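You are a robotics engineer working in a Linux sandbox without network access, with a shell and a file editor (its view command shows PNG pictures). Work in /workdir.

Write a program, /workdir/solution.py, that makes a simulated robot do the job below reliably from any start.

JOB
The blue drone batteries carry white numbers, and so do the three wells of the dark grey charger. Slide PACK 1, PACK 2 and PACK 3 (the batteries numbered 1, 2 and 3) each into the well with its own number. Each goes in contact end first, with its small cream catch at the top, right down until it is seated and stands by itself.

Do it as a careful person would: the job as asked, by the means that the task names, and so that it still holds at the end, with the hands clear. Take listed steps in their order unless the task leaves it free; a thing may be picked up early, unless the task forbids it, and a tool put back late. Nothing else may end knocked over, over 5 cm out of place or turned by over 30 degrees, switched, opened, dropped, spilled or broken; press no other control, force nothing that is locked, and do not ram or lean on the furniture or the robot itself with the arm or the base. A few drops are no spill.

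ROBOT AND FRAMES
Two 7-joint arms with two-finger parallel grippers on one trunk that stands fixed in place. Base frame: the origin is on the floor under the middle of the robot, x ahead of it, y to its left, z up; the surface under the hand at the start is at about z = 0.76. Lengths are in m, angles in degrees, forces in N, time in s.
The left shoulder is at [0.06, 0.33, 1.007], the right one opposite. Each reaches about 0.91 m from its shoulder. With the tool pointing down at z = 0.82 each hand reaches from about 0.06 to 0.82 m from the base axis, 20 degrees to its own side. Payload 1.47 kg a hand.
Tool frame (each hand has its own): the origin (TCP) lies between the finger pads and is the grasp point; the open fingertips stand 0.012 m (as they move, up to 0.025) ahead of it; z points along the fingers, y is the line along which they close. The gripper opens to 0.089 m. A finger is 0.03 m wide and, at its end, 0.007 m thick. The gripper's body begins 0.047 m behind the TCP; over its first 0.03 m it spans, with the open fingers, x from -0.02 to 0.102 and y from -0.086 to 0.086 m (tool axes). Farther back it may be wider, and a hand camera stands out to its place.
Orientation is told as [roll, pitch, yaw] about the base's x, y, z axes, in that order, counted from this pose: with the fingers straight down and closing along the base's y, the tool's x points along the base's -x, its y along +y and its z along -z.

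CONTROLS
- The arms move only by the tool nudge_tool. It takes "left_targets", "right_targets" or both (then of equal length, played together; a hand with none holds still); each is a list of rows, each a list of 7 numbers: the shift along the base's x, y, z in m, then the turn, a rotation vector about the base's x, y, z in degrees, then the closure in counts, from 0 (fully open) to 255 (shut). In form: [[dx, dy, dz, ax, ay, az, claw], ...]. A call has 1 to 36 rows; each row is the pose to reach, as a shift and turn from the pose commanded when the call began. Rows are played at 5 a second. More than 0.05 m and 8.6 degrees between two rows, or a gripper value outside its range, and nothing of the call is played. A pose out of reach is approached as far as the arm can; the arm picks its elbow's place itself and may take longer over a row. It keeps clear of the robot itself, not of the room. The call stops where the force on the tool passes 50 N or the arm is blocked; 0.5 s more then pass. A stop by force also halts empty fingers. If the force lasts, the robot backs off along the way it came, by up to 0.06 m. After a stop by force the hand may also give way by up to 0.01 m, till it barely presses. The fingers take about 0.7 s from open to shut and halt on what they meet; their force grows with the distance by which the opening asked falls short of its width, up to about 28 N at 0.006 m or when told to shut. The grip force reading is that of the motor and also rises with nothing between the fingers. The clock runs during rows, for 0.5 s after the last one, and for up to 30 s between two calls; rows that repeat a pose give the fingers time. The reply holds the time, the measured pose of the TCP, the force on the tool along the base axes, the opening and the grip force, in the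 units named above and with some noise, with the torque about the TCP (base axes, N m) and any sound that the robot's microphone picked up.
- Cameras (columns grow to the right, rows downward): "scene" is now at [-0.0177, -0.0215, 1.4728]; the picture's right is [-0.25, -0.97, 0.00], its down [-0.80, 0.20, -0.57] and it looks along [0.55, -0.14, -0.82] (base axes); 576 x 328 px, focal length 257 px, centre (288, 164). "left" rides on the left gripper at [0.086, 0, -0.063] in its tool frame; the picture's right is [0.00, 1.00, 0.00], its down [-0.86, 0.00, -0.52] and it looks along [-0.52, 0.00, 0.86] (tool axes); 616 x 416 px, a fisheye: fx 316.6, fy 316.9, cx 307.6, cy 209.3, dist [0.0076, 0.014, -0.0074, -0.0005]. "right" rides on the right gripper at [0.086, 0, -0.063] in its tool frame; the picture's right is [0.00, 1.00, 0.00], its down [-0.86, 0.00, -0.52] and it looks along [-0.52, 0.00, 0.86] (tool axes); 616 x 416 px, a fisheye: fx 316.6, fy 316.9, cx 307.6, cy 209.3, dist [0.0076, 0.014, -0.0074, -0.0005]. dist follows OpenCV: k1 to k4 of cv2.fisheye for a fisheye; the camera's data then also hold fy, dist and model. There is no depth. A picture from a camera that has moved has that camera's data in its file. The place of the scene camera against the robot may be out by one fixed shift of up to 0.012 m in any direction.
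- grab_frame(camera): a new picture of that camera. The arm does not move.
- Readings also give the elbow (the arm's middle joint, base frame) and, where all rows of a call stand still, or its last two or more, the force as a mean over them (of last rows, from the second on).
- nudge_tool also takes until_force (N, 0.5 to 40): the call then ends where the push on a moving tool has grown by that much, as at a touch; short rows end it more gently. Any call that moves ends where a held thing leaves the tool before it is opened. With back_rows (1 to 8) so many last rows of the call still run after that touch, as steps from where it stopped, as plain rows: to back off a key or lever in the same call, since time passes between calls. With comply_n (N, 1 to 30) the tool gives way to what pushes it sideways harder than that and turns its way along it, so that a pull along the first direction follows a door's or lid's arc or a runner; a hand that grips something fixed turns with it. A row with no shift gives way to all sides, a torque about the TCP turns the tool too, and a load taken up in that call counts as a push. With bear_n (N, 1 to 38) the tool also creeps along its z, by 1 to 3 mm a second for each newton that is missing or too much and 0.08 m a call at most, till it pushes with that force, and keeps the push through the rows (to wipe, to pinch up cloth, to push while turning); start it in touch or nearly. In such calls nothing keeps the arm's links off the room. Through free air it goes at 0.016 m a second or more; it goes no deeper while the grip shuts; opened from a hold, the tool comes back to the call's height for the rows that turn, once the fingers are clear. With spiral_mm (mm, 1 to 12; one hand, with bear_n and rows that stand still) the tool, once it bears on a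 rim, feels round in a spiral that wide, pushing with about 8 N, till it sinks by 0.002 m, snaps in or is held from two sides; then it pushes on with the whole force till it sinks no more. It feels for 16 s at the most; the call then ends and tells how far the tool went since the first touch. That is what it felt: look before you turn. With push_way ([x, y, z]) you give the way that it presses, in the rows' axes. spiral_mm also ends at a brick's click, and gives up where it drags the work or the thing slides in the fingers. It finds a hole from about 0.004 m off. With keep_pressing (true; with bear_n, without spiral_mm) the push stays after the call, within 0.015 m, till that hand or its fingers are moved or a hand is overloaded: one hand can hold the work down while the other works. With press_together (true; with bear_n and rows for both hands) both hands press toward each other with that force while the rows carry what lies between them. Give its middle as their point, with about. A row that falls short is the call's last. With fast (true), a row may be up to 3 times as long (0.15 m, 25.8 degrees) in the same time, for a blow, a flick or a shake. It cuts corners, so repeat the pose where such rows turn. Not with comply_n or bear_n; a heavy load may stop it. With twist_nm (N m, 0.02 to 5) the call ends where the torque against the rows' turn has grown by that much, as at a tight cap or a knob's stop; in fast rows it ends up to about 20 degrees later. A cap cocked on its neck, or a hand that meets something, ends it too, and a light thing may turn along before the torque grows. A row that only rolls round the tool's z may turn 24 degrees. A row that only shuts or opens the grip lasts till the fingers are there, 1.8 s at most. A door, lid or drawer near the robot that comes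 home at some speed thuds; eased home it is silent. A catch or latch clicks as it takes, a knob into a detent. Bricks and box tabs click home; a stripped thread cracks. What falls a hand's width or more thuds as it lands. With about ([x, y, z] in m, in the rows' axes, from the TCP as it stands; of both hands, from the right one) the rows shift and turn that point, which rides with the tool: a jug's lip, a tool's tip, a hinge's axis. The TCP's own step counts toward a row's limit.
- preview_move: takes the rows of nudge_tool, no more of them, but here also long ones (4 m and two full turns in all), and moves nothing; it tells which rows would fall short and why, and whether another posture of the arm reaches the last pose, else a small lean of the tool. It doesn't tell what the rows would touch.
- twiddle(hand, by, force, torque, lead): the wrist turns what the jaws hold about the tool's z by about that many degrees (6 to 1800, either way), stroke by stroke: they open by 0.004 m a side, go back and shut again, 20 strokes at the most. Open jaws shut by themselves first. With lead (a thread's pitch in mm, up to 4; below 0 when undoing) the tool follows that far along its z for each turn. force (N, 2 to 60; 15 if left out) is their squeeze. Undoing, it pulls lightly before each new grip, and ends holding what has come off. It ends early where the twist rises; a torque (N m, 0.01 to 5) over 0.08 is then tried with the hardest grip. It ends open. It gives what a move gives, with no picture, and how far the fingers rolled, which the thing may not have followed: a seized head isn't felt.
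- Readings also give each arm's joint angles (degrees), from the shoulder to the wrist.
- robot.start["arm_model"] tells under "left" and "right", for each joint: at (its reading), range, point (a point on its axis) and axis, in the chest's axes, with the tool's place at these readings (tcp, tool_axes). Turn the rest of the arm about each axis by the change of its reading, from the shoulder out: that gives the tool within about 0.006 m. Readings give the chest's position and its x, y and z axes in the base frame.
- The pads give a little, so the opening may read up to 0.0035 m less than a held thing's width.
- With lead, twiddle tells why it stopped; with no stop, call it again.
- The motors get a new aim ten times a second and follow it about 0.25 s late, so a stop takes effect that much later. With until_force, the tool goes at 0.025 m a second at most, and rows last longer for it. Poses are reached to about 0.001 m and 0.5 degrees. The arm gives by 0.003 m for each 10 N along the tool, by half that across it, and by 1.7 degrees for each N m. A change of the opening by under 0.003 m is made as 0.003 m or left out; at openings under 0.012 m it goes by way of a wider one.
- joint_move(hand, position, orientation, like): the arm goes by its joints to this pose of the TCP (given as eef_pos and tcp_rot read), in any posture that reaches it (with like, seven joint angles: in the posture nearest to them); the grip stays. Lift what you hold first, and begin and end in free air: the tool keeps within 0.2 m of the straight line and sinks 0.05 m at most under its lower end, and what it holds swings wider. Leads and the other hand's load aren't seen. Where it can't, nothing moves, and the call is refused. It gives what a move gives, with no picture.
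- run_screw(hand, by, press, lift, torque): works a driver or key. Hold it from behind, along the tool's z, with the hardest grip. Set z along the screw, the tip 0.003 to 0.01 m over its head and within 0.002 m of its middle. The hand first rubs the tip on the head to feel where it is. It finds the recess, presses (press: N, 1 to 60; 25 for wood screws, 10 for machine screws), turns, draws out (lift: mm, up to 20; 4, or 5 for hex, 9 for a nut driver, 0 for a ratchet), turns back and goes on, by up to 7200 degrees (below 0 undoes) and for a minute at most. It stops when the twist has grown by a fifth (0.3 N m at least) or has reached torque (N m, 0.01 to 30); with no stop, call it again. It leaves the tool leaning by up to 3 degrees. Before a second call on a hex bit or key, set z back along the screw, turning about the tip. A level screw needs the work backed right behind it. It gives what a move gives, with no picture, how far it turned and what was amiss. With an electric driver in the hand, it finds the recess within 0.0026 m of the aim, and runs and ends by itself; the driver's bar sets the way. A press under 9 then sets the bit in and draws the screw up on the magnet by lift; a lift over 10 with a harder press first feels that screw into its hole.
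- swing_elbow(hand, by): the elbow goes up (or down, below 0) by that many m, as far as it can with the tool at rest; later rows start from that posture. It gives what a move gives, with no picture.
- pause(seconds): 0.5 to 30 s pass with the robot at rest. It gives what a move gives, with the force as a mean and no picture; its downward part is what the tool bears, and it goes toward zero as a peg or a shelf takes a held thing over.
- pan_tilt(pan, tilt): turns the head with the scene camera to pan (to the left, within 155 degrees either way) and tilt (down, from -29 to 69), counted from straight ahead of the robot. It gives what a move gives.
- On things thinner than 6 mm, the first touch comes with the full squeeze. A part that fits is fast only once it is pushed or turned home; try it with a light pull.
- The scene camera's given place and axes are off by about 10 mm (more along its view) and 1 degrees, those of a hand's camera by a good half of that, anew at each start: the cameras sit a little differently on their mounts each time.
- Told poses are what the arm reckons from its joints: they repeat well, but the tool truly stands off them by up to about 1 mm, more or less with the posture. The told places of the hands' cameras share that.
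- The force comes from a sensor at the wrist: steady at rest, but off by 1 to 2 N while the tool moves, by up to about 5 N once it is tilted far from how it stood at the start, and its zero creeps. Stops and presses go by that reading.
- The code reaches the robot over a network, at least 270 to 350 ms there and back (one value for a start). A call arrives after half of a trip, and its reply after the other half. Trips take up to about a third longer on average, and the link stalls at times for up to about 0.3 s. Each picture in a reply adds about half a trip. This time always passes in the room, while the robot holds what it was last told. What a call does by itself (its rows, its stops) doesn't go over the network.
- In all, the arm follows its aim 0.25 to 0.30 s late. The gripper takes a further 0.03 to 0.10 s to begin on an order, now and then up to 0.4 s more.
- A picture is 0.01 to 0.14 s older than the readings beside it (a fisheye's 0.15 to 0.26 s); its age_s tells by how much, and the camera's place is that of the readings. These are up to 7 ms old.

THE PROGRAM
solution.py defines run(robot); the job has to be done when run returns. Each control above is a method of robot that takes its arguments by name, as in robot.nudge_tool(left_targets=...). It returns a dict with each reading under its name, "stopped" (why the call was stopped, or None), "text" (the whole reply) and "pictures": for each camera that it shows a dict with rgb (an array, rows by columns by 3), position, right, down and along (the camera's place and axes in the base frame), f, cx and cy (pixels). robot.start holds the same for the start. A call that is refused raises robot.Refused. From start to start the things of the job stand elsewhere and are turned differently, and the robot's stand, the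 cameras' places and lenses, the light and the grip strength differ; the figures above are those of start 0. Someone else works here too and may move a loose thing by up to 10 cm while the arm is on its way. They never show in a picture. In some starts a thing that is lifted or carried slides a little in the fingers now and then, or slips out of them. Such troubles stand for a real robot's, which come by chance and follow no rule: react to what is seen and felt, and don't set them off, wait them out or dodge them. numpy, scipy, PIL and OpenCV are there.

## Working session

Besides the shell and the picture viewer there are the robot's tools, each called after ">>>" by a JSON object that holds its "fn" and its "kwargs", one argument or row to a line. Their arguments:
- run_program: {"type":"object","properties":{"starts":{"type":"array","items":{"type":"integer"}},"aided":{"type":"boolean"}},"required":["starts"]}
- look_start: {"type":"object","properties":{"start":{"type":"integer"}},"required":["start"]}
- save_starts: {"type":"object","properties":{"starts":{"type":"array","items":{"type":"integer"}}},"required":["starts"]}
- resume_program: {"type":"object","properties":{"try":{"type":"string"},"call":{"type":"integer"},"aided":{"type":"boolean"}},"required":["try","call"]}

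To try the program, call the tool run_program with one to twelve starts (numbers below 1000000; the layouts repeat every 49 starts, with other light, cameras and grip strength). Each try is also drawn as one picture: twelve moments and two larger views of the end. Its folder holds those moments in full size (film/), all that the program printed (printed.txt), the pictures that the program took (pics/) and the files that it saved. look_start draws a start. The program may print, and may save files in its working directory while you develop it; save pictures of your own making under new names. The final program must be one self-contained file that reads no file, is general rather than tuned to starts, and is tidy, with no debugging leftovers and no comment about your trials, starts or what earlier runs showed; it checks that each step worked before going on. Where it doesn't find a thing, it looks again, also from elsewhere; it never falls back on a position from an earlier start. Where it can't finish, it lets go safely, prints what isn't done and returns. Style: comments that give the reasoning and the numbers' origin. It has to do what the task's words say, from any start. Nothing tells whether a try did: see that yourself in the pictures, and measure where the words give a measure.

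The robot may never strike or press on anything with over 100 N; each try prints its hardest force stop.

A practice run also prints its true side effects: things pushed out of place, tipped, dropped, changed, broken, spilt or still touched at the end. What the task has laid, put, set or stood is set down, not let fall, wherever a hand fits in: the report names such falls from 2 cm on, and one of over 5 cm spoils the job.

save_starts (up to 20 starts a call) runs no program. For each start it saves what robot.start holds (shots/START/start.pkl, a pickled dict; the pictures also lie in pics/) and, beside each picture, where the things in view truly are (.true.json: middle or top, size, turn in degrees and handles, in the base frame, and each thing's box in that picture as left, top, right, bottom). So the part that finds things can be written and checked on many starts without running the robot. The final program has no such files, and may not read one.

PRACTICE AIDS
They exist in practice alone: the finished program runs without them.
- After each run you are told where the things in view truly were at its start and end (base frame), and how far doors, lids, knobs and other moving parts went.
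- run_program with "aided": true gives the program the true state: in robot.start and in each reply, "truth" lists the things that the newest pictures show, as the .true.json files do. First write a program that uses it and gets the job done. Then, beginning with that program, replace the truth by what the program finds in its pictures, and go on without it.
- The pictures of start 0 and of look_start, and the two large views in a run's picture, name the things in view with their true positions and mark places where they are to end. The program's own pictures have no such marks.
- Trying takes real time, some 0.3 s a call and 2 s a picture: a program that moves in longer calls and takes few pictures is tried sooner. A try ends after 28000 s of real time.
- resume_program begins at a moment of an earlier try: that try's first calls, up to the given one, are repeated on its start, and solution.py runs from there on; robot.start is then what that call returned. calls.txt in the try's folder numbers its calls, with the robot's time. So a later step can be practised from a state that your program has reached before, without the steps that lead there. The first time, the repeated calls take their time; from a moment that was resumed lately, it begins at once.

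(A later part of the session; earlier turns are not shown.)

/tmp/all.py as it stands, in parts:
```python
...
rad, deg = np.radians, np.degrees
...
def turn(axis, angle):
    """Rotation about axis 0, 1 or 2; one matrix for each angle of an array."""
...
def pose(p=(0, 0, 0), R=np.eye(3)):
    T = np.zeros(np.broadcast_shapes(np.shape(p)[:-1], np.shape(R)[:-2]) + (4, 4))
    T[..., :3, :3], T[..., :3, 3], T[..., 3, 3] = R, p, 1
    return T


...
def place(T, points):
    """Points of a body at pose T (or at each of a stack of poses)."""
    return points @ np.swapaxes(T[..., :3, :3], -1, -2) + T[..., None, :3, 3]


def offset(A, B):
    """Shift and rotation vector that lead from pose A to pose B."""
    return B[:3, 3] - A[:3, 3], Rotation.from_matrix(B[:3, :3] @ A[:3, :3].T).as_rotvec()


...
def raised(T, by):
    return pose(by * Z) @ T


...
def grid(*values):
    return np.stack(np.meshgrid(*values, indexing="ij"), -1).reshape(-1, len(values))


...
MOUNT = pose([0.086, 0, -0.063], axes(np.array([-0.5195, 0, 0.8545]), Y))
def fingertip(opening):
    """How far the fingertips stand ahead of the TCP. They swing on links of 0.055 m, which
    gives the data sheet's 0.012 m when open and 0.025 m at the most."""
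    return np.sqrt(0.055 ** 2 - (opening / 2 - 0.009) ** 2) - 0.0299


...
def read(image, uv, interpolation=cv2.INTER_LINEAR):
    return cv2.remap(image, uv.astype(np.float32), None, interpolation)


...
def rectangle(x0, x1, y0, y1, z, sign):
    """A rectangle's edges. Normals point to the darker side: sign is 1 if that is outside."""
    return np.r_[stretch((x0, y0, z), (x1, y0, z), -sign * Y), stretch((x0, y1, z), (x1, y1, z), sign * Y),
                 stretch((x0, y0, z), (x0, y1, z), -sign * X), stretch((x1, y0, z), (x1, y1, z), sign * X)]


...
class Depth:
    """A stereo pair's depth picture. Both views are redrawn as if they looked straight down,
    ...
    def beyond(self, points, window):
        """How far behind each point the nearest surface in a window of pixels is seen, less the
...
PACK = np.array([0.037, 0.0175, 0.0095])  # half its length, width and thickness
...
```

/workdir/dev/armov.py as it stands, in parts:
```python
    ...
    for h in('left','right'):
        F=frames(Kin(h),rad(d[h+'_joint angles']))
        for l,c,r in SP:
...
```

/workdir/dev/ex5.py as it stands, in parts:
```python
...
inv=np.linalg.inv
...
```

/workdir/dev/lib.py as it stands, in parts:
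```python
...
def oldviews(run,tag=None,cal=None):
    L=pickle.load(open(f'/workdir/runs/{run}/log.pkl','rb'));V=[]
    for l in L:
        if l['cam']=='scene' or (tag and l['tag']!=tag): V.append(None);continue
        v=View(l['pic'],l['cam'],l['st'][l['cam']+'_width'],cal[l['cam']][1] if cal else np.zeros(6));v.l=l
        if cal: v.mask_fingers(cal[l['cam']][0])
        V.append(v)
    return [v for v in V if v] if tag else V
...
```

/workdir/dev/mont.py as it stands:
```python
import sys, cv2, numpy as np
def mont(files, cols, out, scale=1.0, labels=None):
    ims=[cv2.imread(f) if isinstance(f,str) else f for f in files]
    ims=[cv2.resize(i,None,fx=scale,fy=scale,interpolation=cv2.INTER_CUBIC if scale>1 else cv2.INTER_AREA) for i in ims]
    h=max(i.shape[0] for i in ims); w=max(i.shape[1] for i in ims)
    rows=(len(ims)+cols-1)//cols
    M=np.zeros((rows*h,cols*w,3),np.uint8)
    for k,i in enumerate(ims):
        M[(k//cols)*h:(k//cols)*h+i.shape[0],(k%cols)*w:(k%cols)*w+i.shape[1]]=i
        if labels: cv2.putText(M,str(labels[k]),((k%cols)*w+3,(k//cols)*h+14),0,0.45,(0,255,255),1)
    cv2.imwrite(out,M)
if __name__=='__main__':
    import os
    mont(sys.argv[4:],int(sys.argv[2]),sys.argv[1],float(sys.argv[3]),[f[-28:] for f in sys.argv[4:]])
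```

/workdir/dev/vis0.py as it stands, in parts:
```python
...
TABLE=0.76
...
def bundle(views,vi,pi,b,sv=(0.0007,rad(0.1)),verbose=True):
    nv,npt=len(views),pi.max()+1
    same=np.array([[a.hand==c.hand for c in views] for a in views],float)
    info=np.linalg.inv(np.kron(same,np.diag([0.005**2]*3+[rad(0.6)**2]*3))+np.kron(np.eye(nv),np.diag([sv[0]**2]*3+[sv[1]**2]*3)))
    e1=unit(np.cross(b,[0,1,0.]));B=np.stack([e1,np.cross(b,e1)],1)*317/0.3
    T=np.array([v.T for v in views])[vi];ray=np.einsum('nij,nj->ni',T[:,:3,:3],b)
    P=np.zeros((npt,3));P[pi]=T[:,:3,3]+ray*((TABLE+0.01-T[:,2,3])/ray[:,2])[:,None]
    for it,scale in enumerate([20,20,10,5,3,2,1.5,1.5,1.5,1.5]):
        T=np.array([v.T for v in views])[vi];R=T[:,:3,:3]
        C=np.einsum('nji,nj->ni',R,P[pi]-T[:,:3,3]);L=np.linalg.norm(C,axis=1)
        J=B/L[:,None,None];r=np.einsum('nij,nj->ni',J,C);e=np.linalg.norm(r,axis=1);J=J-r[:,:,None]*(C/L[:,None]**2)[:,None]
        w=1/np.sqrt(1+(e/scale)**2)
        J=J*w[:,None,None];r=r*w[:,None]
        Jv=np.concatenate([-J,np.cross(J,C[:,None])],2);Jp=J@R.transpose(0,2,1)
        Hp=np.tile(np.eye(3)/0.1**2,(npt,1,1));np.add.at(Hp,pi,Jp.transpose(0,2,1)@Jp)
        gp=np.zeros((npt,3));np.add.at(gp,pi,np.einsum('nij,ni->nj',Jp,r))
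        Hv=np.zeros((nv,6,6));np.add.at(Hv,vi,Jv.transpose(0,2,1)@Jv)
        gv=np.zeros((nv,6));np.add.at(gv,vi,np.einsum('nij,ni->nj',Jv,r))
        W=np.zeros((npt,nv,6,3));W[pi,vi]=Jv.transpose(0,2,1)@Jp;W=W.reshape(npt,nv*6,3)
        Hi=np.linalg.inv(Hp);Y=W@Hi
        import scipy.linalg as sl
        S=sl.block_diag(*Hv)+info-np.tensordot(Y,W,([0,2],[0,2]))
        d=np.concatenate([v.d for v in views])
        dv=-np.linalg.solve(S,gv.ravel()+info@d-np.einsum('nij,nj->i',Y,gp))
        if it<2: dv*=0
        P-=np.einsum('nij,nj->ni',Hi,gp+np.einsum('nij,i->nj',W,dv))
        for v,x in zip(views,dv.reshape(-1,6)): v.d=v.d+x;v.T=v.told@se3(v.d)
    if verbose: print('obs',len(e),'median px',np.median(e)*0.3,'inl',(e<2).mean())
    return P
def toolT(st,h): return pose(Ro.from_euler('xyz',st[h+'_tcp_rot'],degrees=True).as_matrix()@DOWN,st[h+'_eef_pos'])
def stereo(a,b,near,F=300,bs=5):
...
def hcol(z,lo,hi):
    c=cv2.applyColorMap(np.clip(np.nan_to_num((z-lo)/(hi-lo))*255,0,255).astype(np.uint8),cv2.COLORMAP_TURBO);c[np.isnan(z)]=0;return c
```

View /workdir/v/a.png

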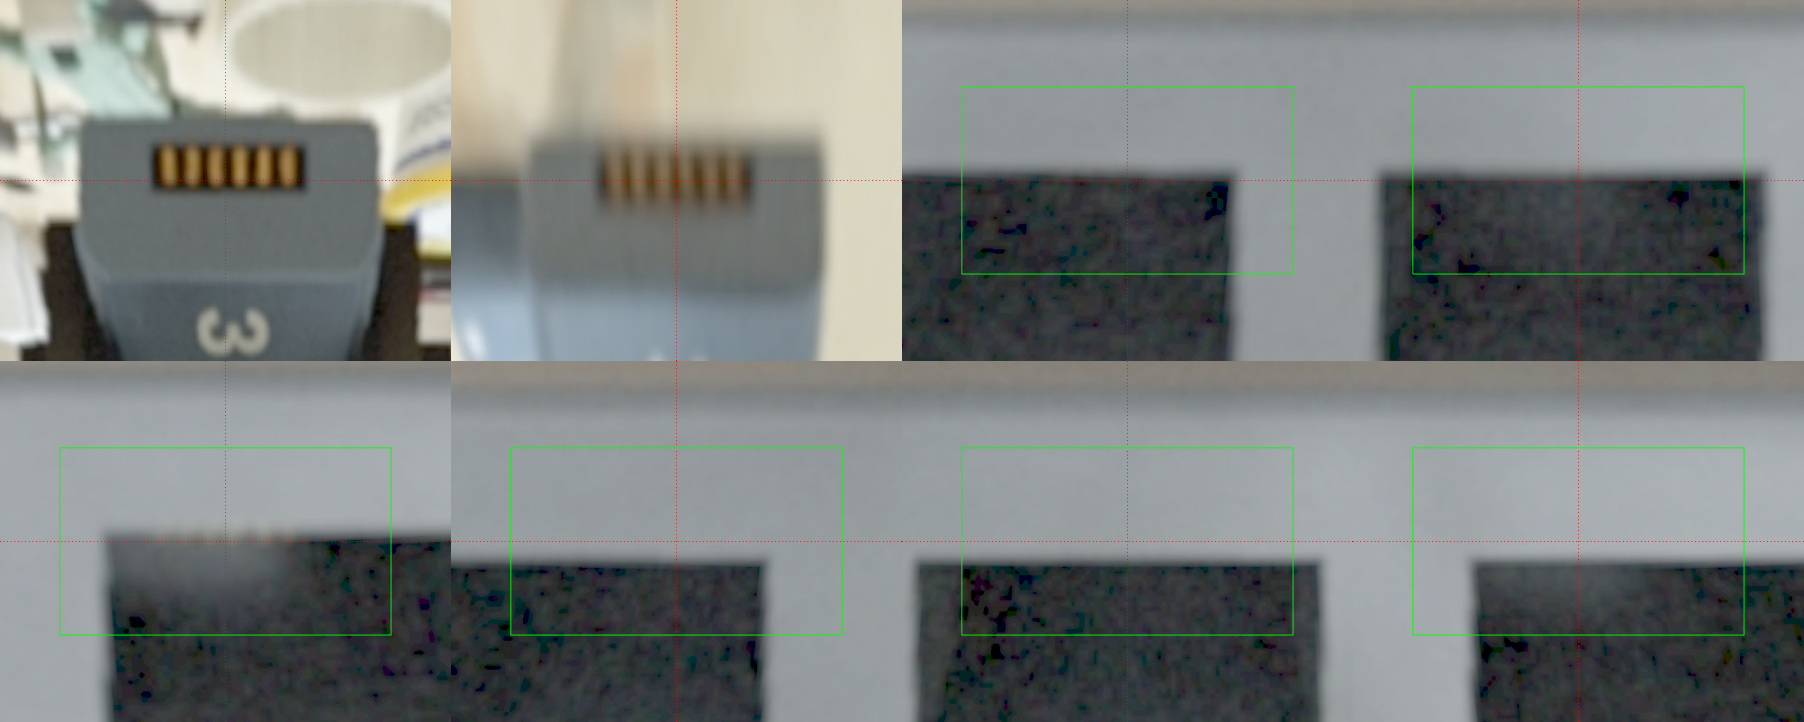

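```bash
cd /workdir && cat > parts/p6_arm.py <<'E'

# ---------------------------------------------------------------- arms

# Links and joint ranges as robot.start["arm_model"] gives them; the two arms mirror each other.
UPPER, FORE, WRIST = np.array([(0.0525, 0, 0.293), (-0.0775, 0, 0.3425), (-0.076, 0, 0.2468)])
CHAIN = [(2, 0 * Z), (1, 0 * Z), (2, 0 * Z), (1, UPPER), (2, FORE), (1, 0 * Z), (2, WRIST)]  # axis, link before it
LOW, HIGH = rad([[-175, -116, -175, -3, -175, -95, -175], [175, 118, 175, 181, 175, 178, 175]])
LEVER = np.array([0.7, 0.7, 0.5, 0.5, 0.3, 0.3, 0.15])  # how far a radian of each joint swings the hand
DOWN = np.diag([-1.0, 1, -1])  # the tool's axes at roll, pitch and yaw of zero
# Spheres that cover the left arm: joint, centre in that joint's frame, radius.
LINKS = np.array([
    (1, 0, 0, 0, .075), (2, 0, 0, .093, .06), (2, 0, 0, .183, .06), (2, .0525, 0, .293, .06),
    (2, .0525, .06, .293, .055), (3, 0, .105, 0, .055), (3, -.04, .105, .045, .05),
    (3, -.0775, .1, .085, .05), (3, -.0775, .05, .09, .05), (3, -.0775, 0, .09, .05),
    (3, -.0775, 0, .16, .045), (3, -.0775, 0, .22, .045), (4, 0, .035, -.11, .045),
    (4, 0, .06, -.055, .04), (4, 0, .055, 0, .048), (4, 0, 0, 0, .05),
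    (5, -.076, 0, 0, .05), (5, -.076, 0, .06, .045)])
UPPER_ARM, FOREARM, FROM_WRIST = slice(0, 4), slice(9, 14), slice(14, None)
# The gripper's body in the tool frame: palm, housing, flange and its knobs, box, camera, stalk.
BODY = np.array([
    (0, -.033, -.069, .022), (0, 0, -.069, .022), (0, .033, -.069, .022), (0, -.02, -.11, .037),
    (0, .02, -.11, .037), (0, 0, -.15, .04), (0, -.04, -.165, .02), (0, .04, -.165, .02),
    (-.036, 0, -.1, .025), (.087, 0, -.074, .024), (.085, 0, -.095, .02), (.055, 0, -.113, .018)])
# The arms' pedestals and the head's mast.
TRUNK = np.r_[grid([0.06], [-0.33, 0.33], [0.8, 0.9], [0.07]), grid([-0.06], [0], np.arange(0.8, 1.55, 0.1), [0.09])]
CEILING = 1.45  # no part goes above the head camera, where nothing has been looked at


def hand_spheres(opening, fine=False):
    """Spheres that cover the gripper; fine ones follow the fingers to about a millimetre."""
    half, tip = opening / 2, fingertip(opening)
    finger = [[(0, half + 0.016, tip - 0.046, 0.014), (0, half + 0.026, tip - 0.061, 0.016),
               (0, half / 2 + 0.042, tip - 0.085, 0.018)]]
    if fine:
        finger += [grid(np.linspace(-0.0115, 0.0115, 5), [half + 0.0036], [tip - 0.0035], [0.0037]),
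                   grid(np.linspace(-0.0105, 0.0105, 4), [half + 0.0045], [tip - 0.011], [0.0047]),
                   grid([-0.009, 0, 0.009], [half + 0.006], [tip - 0.022, tip - 0.033], [0.0062])]
    else:
        finger += [grid([0], [half + 0.004], [tip - 0.008, tip - 0.027], [0.016])]
    finger = np.concatenate(finger)
    return np.r_[BODY, finger, finger * [1, -1, 1, 1]]


def carry(T, spheres):
    centres = place(T, spheres[:, :3])
    return np.concatenate([centres, np.broadcast_to(spheres[:, 3:], centres.shape[:-1] + (1,))], -1)


def apart(a, b):
    """The least gap between two sets of spheres (or between each pair of a stack of sets)."""
    squares = ((a[..., :3] ** 2).sum(-1)[..., :, None] + (b[..., :3] ** 2).sum(-1)[..., None, :]
               - 2 * a[..., :3] @ np.swapaxes(b[..., :3], -1, -2))
    return (np.sqrt(abs(squares)) - a[..., :, None, 3] - b[..., None, :, 3]).min((-1, -2))


def loaded_hand(grip):
    """Spheres of a hand and its battery. A grip is the tool's pose in the battery's frame."""
    return np.r_[hand_spheres(span(grip)), carry(inv(grip), grid([-0.024, 0, 0.024], [0], [0], [0.02]))]


def span(grip):
    """The battery's size between the pads."""
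    return 2 * PACK[abs(grip[:3, 1]).argmax()]


def strain(q):
    """What makes a posture bad for exact straight moves: joints within 20 degrees of their
    ends, an elbow that is nearly straight (at 23 degrees) or a wrist that is."""
    near = np.maximum(0, rad(20) - np.minimum(q - LOW, HIGH - q)).sum(-1)
    return 4 * near + 4 * np.maximum(0, rad(55) - q[..., 3]) + 2 * np.maximum(0, rad(15) - abs(q[..., 5]))


def travel(a, b):
    return norm((a - b) * (LEVER + 0.2), axis=-1)


class Arm:
    def __init__(self, hand):
        self.hand, self.side = hand, 1 if hand == "left" else -1
        self.shoulder = np.array([0.06, 0.33 * self.side, 1.007])
        self.signs = np.array([-self.side if axis == 2 else 1 for axis, _ in CHAIN])
        self.mount, self.error = MOUNT, np.zeros(6)
        self.claw, self.grip = 0, None

    def take_readings(self, reply):
        self.q, self.opening = rad(reply[self.hand + "_joint angles"]), reply[self.hand + "_width"]
        R = Rotation.from_euler("xyz", reply[self.hand + "_tcp_rot"], degrees=True).as_matrix() @ DOWN
        self.T = pose(reply[self.hand + "_eef_pos"], R)

    def frames(self, q):
        """The pose after each joint, for a posture or a stack of them; the last is the tool's."""
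        T, result = pose(self.shoulder), []
        for k, (axis, link) in enumerate(CHAIN):
            T = T @ pose(link, turn(axis, q[..., k] * self.signs[k] + np.pi * (k == 6)))
            result.append(T)
        return np.stack(result, -3)

    def tool(self, q):
        return self.frames(q)[..., 6, :, :]

    def shape(self):
        return hand_spheres(self.opening) if self.grip is None else loaded_hand(self.grip)

    def spheres(self, q, hand):
        frames = self.frames(q)
        local = np.c_[LINKS[:, 1:4] * [1, self.side, 1], np.ones(len(LINKS))]
        links = np.einsum("...kij,kj->...ki", frames[..., LINKS[:, 0].astype(int), :, :], local)
        links[..., 3] = LINKS[:, 4]
        return np.concatenate([links, carry(frames[..., 6, :, :], hand)], -2)

    def stretch(self, T):
        """Shoulder to the foot of the tool's axis; the arm cannot make it more than 0.72 m."""
        return norm(T[..., :3, 3] - WRIST[2] * T[..., :3, 2] - self.shoulder, axis=-1)

    def postures(self, T):
        """All postures that put the tool at T, with the last joint in steps of 6 degrees. That
        joint fixes the wrist's place, which gives the elbow, then the wrist, then the shoulder."""
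        last = rad(np.arange(-168, 169, 6.0))
        R6 = T[:3, :3] @ turn(2, np.pi - last)
        reach = T[:3, 3] - R6 @ WRIST - self.shoulder
        seen = np.einsum("nji,nj->ni", R6, reach)
        found = []
        with np.errstate(invalid="ignore", divide="ignore"):
            elbow = np.arccos(((reach ** 2).sum(1) - UPPER @ UPPER - FORE @ FORE) / (2 * norm(UPPER) * norm(FORE)))
            elbow += np.arctan2(UPPER[0], UPPER[2]) - np.arctan2(FORE[0], FORE[2])
            bent = turn(1, -elbow) @ UPPER + FORE
            twist = np.arcsin(-seen[:, 1] / bent[:, 0])
            for roll, way in itertools.product((twist, np.pi - twist), (1, -1)):
                pitch = np.arctan2(bent[:, 0] * np.cos(roll), bent[:, 2]) - np.arctan2(seen[:, 0], seen[:, 2])
                R = R6 @ turn(1, -pitch) @ turn(2, -roll) @ turn(1, -elbow)
                found.append(np.c_[np.arctan2(way * R[:, 1, 2], way * R[:, 0, 2]), way * np.arccos(R[:, 2, 2]),
                                   np.arctan2(way * R[:, 2, 1], -way * R[:, 2, 0]), elbow, roll, pitch, last])
            q = (np.concatenate(found) * self.signs + np.pi) % (2 * np.pi) - np.pi
        return q[((q > LOW + rad(5)) & (q < HIGH - rad(5))).all(1)]

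    def follow(self, q, T):
        """The postures that a short straight move to T leads to from a stack q, and which of
        them get there (damped least squares)."""
        first = q
        for _ in range(6):
            frames = self.frames(q)
            tool, spin = frames[:, 6], np.stack([frames[:, k, :3, axis] for k, (axis, _) in enumerate(CHAIN)], 1)
            J = np.concatenate([np.cross(spin, tool[:, None, :3, 3] - frames[:, :, :3, 3]), 0.3 * spin], 2)
            J = J * self.signs[:, None]
            miss = np.c_[T[:3, 3] - tool[:, :3, 3], 0.15 * np.cross(tool[:, :3, :3], T[:3, :3], axis=-2).sum(-1)]
            q = q + (J @ np.linalg.solve(J.swapaxes(1, 2) @ J + 1e-4 * np.eye(6), miss[..., None]))[..., 0]
        inside = ((q > LOW + rad(4)) & (q < HIGH - rad(4))).all(1)
        return q, inside & (norm(miss, axis=1) < 0.001) & (abs(q - first).max(1) < 0.8) & (q[:, 3] > rad(32))

    def own_gap(self, spheres):
        """How near the arm comes to itself and the trunk."""
        return np.minimum.reduce([apart(spheres[..., FROM_WRIST, :], spheres[..., UPPER_ARM, :]),
                                  apart(spheres[..., len(LINKS):, :], spheres[..., FOREARM, :]),
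                                  apart(spheres[..., UPPER_ARM.stop:, :], TRUNK)])

E
cat > /tmp/t12.py <<'E'
exec(open('/workdir/dev/lib.py').read())
for s in (0,1,5,10):
    d=pickle.load(open(f'shots/{s}/start.pkl','rb'))
    for h in('left','right'):
        a=Arm(h);a.take_readings(d);T=a.tool(a.q);t=time.time();Q=a.postures(T);t1=time.time();q,ok=a.follow(Q,raised(T,-.06));t2=time.time()
        S=a.spheres(Q,hand_spheres(.08));g=a.own_gap(S);t3=time.time()
        print(offset(T,a.T),len(Q),abs(a.tool(Q)-T).max().round(8),deg(abs(Q-a.q).max(1).min()).round(),ok.sum(),a.own_gap(a.spheres(a.q,a.shape())).round(3),(g>.01).sum(),round(t1-t,4),round(t2-t1,4),round(t3-t2,4))
E
python3 /tmp/t12.py
cat > /tmp/t13.py <<'E'
exec(open('/workdir/dev/lib.py').read())
from vis0 import hcol
C=pickle.load(open('/tmp/C.pkl','rb'))
A=oldviews('010_start16',None,C['010_start16'][0]);out=[]
for k,c,yaw in((16,[.4264,-.4558],178),(19,[.4258,-.4558],178),(22,[.7013,.0862],-124)):
    D=[Depth(A[k],A[k+j],0.09) for j in(1,2)];T=pose([*c,TABLE+PACK[2]],turn(2,rad(yaw)))
    def top(P):
        L=place(inv(T),P);ij=np.rint(L[:,[1,0]]/0.0005).astype(int)+[130,260];ok=((ij>=0)&(ij<[260,420])).all(1);H=np.full((260,420),-1.);np.maximum.at(H,tuple(ij[ok].T),P[ok,2]-TABLE);H=ndimage.maximum_filter(H,2);H[H<-.5]=np.nan
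        im=hcol(H,-.004,.036);cv2.rectangle(im,(260-74,130-35),(260+74,130+35),(255,255,255));return cv2.resize(im,None,fx=1.4,fy=1.4,interpolation=cv2.INTER_NEAREST)
    for d in D:
        out.append(top(d.points));z=d.points[:,2];m=(abs(z-TABLE)<.005)&(norm(d.points[:,:2]-c,axis=1)<.1);print(k,np.median(z[m]),z[m].std())
    out.append(top(np.concatenate([d.points[e.beyond(d.points,1)<0.001] for d,e in(D,D[::-1])])))
mont(out,3,'v/a.png')
E
python3 /tmp/t13.py
```

```text
(array([-0.0003,  0.0004, -0.0003]), array([ 0.0006, -0.0001,  0.0017])) 47 0.0 82.0 41 0.09 38 0.0007 0.0022 0.0012
(array([-0.    , -0.    , -0.0002]), array([-0.0011,  0.0005,  0.0016])) 74 0.0 2.0 68 0.074 61 0.0005 0.0022 0.0016
(array([ 0.0002, -0.0002,  0.0001]), array([-0.    , -0.0006,  0.0004])) 51 0.0 12.0 50 0.088 42 0.0006 0.0023 0.0012
(array([0.0001, 0.    , 0.0005]), array([ 0.0011, -0.0007,  0.0008])) 62 0.0 2.0 58 0.078 50 0.0005 0.0026 0.0011
(array([-0.0001,  0.0002, -0.0001]), array([ 0.0005, -0.0005,  0.    ])) 54 0.0 3.0 53 0.099 54 0.0006 0.0026 0.0012
(array([0.0003, 0.0006, 0.0002]), array([-0.0004,  0.0002,  0.0019])) 61 0.0 1.0 59 0.102 61 0.0005 0.002 0.001
(array([ 0.0001, -0.0006, -0.0006]), array([-0.0006,  0.0004, -0.0012])) 38 0.0 14.0 25 0.101 31 0.0006 0.0021 0.0008
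(array([-0.0002,  0.    ,  0.0001]), array([ 0.0005, -0.0001, -0.0002])) 64 0.0 4.0 62 0.087 56 0.0004 0.002 0.0009
16 0.7625543321723998 0.0017357732769390738
16 0.7610211306266018 0.0015926152396930375
19 0.7591983927013961 0.0021073733882032365
19 0.7588997058348113 0.002733915779107696
22 0.7583295533601564 0.001893061701173752
22 0.7630297974626077 0.001912981433775535
```

View /workdir/v/a.png

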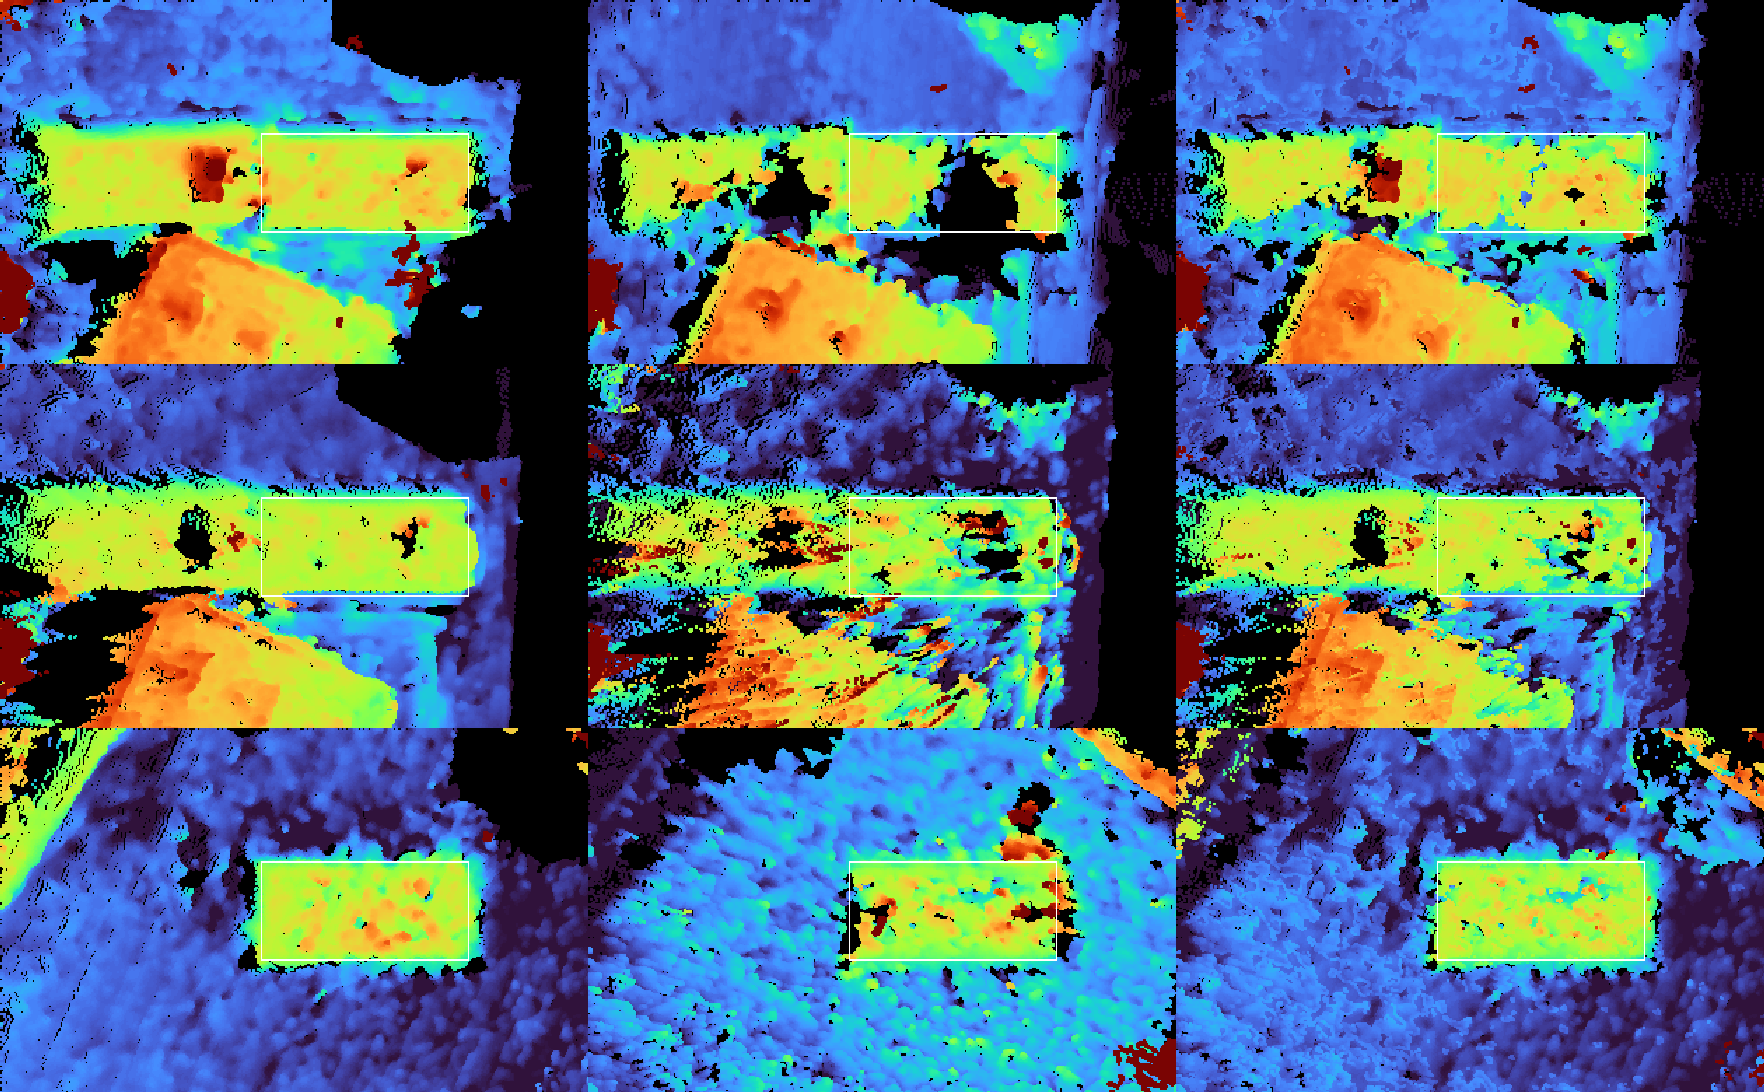

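```bash
cd /workdir; ls; ls parts dev; wc -l parts/*; cat parts/p1_base* parts/p2_view*
```

```text
dev
parts
pics
runs
shots
solution.py
start0
v
dev:
armov.py
ex2.py
ex3.py
ex4.py
ex5.py
ex6.py
fake0.py
kin0.py
lib.py
mont.py
vis0.py

parts:
p1_base.py
p2_view.py
p3_calib.py
p4_map.py
p5_things.py
p6_arm.py
  101 parts/p1_base.py
  127 parts/p2_view.py
  143 parts/p3_calib.py
  105 parts/p4_map.py
  242 parts/p5_things.py
  155 parts/p6_arm.py
  873 total
"""Stand the drone batteries 1, 2 and 3 in the charger wells that carry the same numbers.

A battery lies flat but has to go in upright, held by the sides of its catch end. One hand
cannot get that grip off the table, so one hand picks it up by the contact half and passes it
to the other, which inserts it. Where the table is too crowded or the reach too short for
that, the battery is first laid down at a better place.

Before anything is touched the hand cameras photograph the table in stereo pairs. These
calibrate the cameras, show the batteries and the charger, and carve out the free space in
which all moves are planned. Each thing is measured again just before a hand goes for it.

Lengths are in m, forces in N, angles in radians unless named as degrees. A pose is a 4 x 4
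matrix, in the base frame unless said otherwise.
"""
import itertools

import cv2
import numpy as np
from numpy.linalg import inv, norm
from scipy import ndimage
from scipy.linalg import block_diag
from scipy.sparse.csgraph import dijkstra
from scipy.spatial import cKDTree
from scipy.spatial.distance import cdist
from scipy.spatial.transform import Rotation

rad, deg = np.radians, np.degrees
X, Y, Z = np.eye(3)
TABLE = 0.76  # height of the table top, from the description of the robot's stand


class Setback(Exception):
    """A step did not work out; the job goes on from what the hands then hold."""


# ---------------------------------------------------------------- geometry

def unit(v):
    return v / (norm(v, axis=-1, keepdims=True) + 1e-12)


def turn(axis, angle):
    """Rotation about axis 0, 1 or 2; one matrix for each angle of an array."""
    i, j = (axis + 1) % 3, (axis + 2) % 3
    R = np.zeros(np.shape(angle) + (3, 3))
    R[..., axis, axis] = 1
    R[..., i, i] = R[..., j, j] = np.cos(angle)
    R[..., j, i] = np.sin(angle)
    R[..., i, j] = -R[..., j, i]
    return R


def pose(p=(0, 0, 0), R=np.eye(3)):
    T = np.zeros(np.broadcast_shapes(np.shape(p)[:-1], np.shape(R)[:-2]) + (4, 4))
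    T[..., :3, :3], T[..., :3, 3], T[..., 3, 3] = R, p, 1
    return T


def step(d):
    """The pose for a shift d[:3] and a rotation vector d[3:]."""
    d = np.asarray(d, float)
    return pose(d[..., :3], Rotation.from_rotvec(d[..., 3:]).as_matrix())


def axes(z, x):
    """The rotation whose third axis is z and whose first is as near to x as can be."""
    y = unit(np.cross(z, x))
    return np.column_stack([np.cross(y, unit(z)), y, unit(z)])


def place(T, points):
    """Points of a body at pose T (or at each of a stack of poses)."""
    return points @ np.swapaxes(T[..., :3, :3], -1, -2) + T[..., None, :3, 3]


def offset(A, B):
    """Shift and rotation vector that lead from pose A to pose B."""
    return B[:3, 3] - A[:3, 3], Rotation.from_matrix(B[:3, :3] @ A[:3, :3].T).as_rotvec()


def between(A, B, share):
    shift, spin = offset(A, B)
    return pose(A[:3, 3] + share * shift, Rotation.from_rotvec(share * spin).as_matrix() @ A[:3, :3])


def distance(A, B):
    return norm(A[:3, 3] - B[:3, 3])


def raised(T, by):
    return pose(by * Z) @ T


def backed(T, by):
    """A tool pose drawn back along the fingers."""
    return T @ pose(-by * Z)


def grid(*values):
    return np.stack(np.meshgrid(*values, indexing="ij"), -1).reshape(-1, len(values))


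# ---------------------------------------------------------------- pictures

# The hand camera in the tool frame, as the data sheet gives it; the true mount is measured.
MOUNT = pose([0.086, 0, -0.063], axes(np.array([-0.5195, 0, 0.8545]), Y))


def fingertip(opening):
    """How far the fingertips stand ahead of the TCP. They swing on links of 0.055 m, which
    gives the data sheet's 0.012 m when open and 0.025 m at the most."""
    return np.sqrt(0.055 ** 2 - (opening / 2 - 0.009) ** 2) - 0.0299


class View:
    """A hand camera's picture; T is the best estimate of the camera's pose."""

    def __init__(self, picture, hand, opening, error):
        self.hand, self.opening = hand, opening
        self.rgb = np.ascontiguousarray(picture["rgb"])
        self.grey = cv2.cvtColor(self.rgb, cv2.COLOR_RGB2GRAY).astype(np.float32)
        self.focal = np.array([picture["f"], picture["fy"]])
        self.centre = np.array([picture["cx"], picture["cy"]])
        self.dist = picture["dist"]
        self.told = pose(picture["position"], axes(np.array(picture["along"]), picture["right"]))
        self.correct(error)

    def correct(self, error):
        self.error = error
        self.T = self.told @ step(error)

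    def mask_fingers(self, mount):
        """Set self.free, the pixels that the lens rim and the hand's own fingers leave."""
        self.tool = self.T @ inv(mount)
        self.free = cv2.circle(np.zeros(self.grey.shape, np.uint8),
                               tuple(int(c) for c in self.centre), 335, 1, -1)
        half, tip = self.opening / 2, fingertip(self.opening)
        plate = grid([-0.016, 0.016], [half - 0.0005, half + 0.008], [tip + 0.001, tip - 0.045])
        thick = grid([-0.015, 0.015], [half, half + 0.0135], [tip - 0.016, tip - 0.045])
        links = np.r_[grid([-0.012, 0.016], [half + 0.002, half + 0.02], [tip - 0.039]),
                      grid([-0.012, 0.016], [half + 0.003, half + 0.04], [tip - 0.06, tip - 0.08])]
        for part, side in itertools.product((plate, thick, links), (1, -1)):
            corners = self.project(place(self.tool, part * [1, side, 1]))
            cv2.fillConvexPoly(self.free, cv2.convexHull(corners.astype(np.int32)), 0)

    def bend(self, angle):
        return angle * np.polyval([*self.dist[::-1], 1], angle * angle)

    def pixels(self, C):
        """Pixels of points in the camera's frame (OpenCV's fisheye model)."""
        r = np.hypot(C[..., 0], C[..., 1]) + 1e-12
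        angle = np.minimum(np.arctan2(r, C[..., 2]), 1.4)
        return C[..., :2] * (self.bend(angle) / r)[..., None] * self.focal + self.centre

    def project(self, points):
        return self.pixels((points - self.T[:3, 3]) @ self.T[:3, :3])

    def bearing(self, points):
        return unit((points - self.T[:3, 3]) @ self.T[:3, :3])

    def sample(self, image, points):
        """The image's values at a 2-D array of points, and which of them are in sight."""
        uv = self.project(points)
        return read(image, uv), read(self.free, uv, cv2.INTER_NEAREST) > 0


def read(image, uv, interpolation=cv2.INTER_LINEAR):
    return cv2.remap(image, uv.astype(np.float32), None, interpolation)


def plane(T, xs, ys):
    """A raster of points (rows along y, columns along x) in the x-y plane of pose T."""
    return place(T, grid(xs, ys, [0.0])).reshape(len(xs), len(ys), 3).swapaxes(0, 1)


def stretch(a, b, normal, count=12):
    """Points along an edge from a to b, as rows of point, normal and direction."""
    return np.c_[np.linspace(a, b, count + 2)[1:-1], np.tile(np.r_[normal, unit(np.subtract(b, a))], (count, 1))]


def rectangle(x0, x1, y0, y1, z, sign):
    """A rectangle's edges. Normals point to the darker side: sign is 1 if that is outside."""
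    return np.r_[stretch((x0, y0, z), (x1, y0, z), -sign * Y), stretch((x0, y1, z), (x1, y1, z), sign * Y),
                 stretch((x0, y0, z), (x0, y1, z), -sign * X), stretch((x1, y0, z), (x1, y1, z), sign * X)]


def fit_edges(sights, edges, start, spread, reach):
    """Move a body from pose start until its edges lie on those in the pictures.

    sights: (view, image, usable pixels). edges(T, view): the body's edge points and normals in
    its own frame, the image being brighter behind the normal. spread: the expected error of
    start (3 shifts, 3 turns, in the body's frame). reach: how far to search, in pixels.
    Blur lets bright areas grow a little; a seventh unknown takes that up.
    Returns the pose and the share of the edge points that found their edge."""
    x, prior = np.zeros(7), np.diag(1 / np.r_[spread, 0.3].clip(1e-7) ** 2)
    for width in np.geomspace(reach, 1.5, 7):
        T = start @ step(x[:6])
        along = np.arange(-np.ceil(2 * width) - 1, np.ceil(2 * width) + 1.1, 0.5)
        rows, misses, strengths = [], [], []
        for view, image, usable in sights:
            model = edges(T, view)
            uv = view.project(place(T, model[:, :3]))
            across, tangent = (unit(view.project(place(T, model[:, :3] + 1e-4 * way)) - uv)
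                               for way in (model[:, 3:6], model[:, 6:]))
            across = unit(across - tangent * (across * tangent).sum(1, keepdims=True))
            ray = uv[:, None] + across[:, None] * along[:, None]
            profile = read(image, ray, cv2.INTER_CUBIC)
            fall = -ndimage.gaussian_filter1d(profile, 1.2, axis=1, order=1)
            best = (fall * np.exp(-0.5 * (along / width) ** 2))[:, 1:-1].argmax(1) + 1
            a, b, c = (fall[np.arange(len(uv)), best + k] for k in (-1, 0, 1))
            peak = along[best] + np.clip(0.25 * (c - a) / np.maximum(2 * b - a - c, 1e-6), -0.5, 0.5)
            seen = (read(usable, ray, cv2.INTER_NEAREST)[:, abs(along) < 2.1] > 0).all(1)
            moved = view.project(place(start @ step(x[:6] + 1e-5 * np.eye(6)), model[:, :3]))
            rows.append(np.c_[(((moved - uv) * across).sum(-1) / 1e-5).T, np.ones(len(uv))][seen])
            misses.append(peak[seen] - x[6])
            strengths.append(b[seen])
        J, miss, strength = np.concatenate(rows), np.concatenate(misses), np.concatenate(strengths)
        if len(miss) < 12:
            return start, 0.0
        clear = np.clip(strength / max(np.median(strength), 1e-3), 0, 1) ** 2
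        change = np.zeros(7)
        for _ in range(4):
            # Neighbouring points share their errors, so each counts as good to 0.7 px only.
            weight = clear / (1 + ((miss - J @ change) / (0.4 * width)) ** 2) ** 2 / 0.7 ** 2
            change = np.linalg.solve(J.T @ (weight[:, None] * J) + prior, J.T @ (weight * miss) - prior @ x)
        x += change
    return start @ step(x[:6]), np.mean((abs(miss - J @ change) < 0.8) & (clear > 0.1))
```

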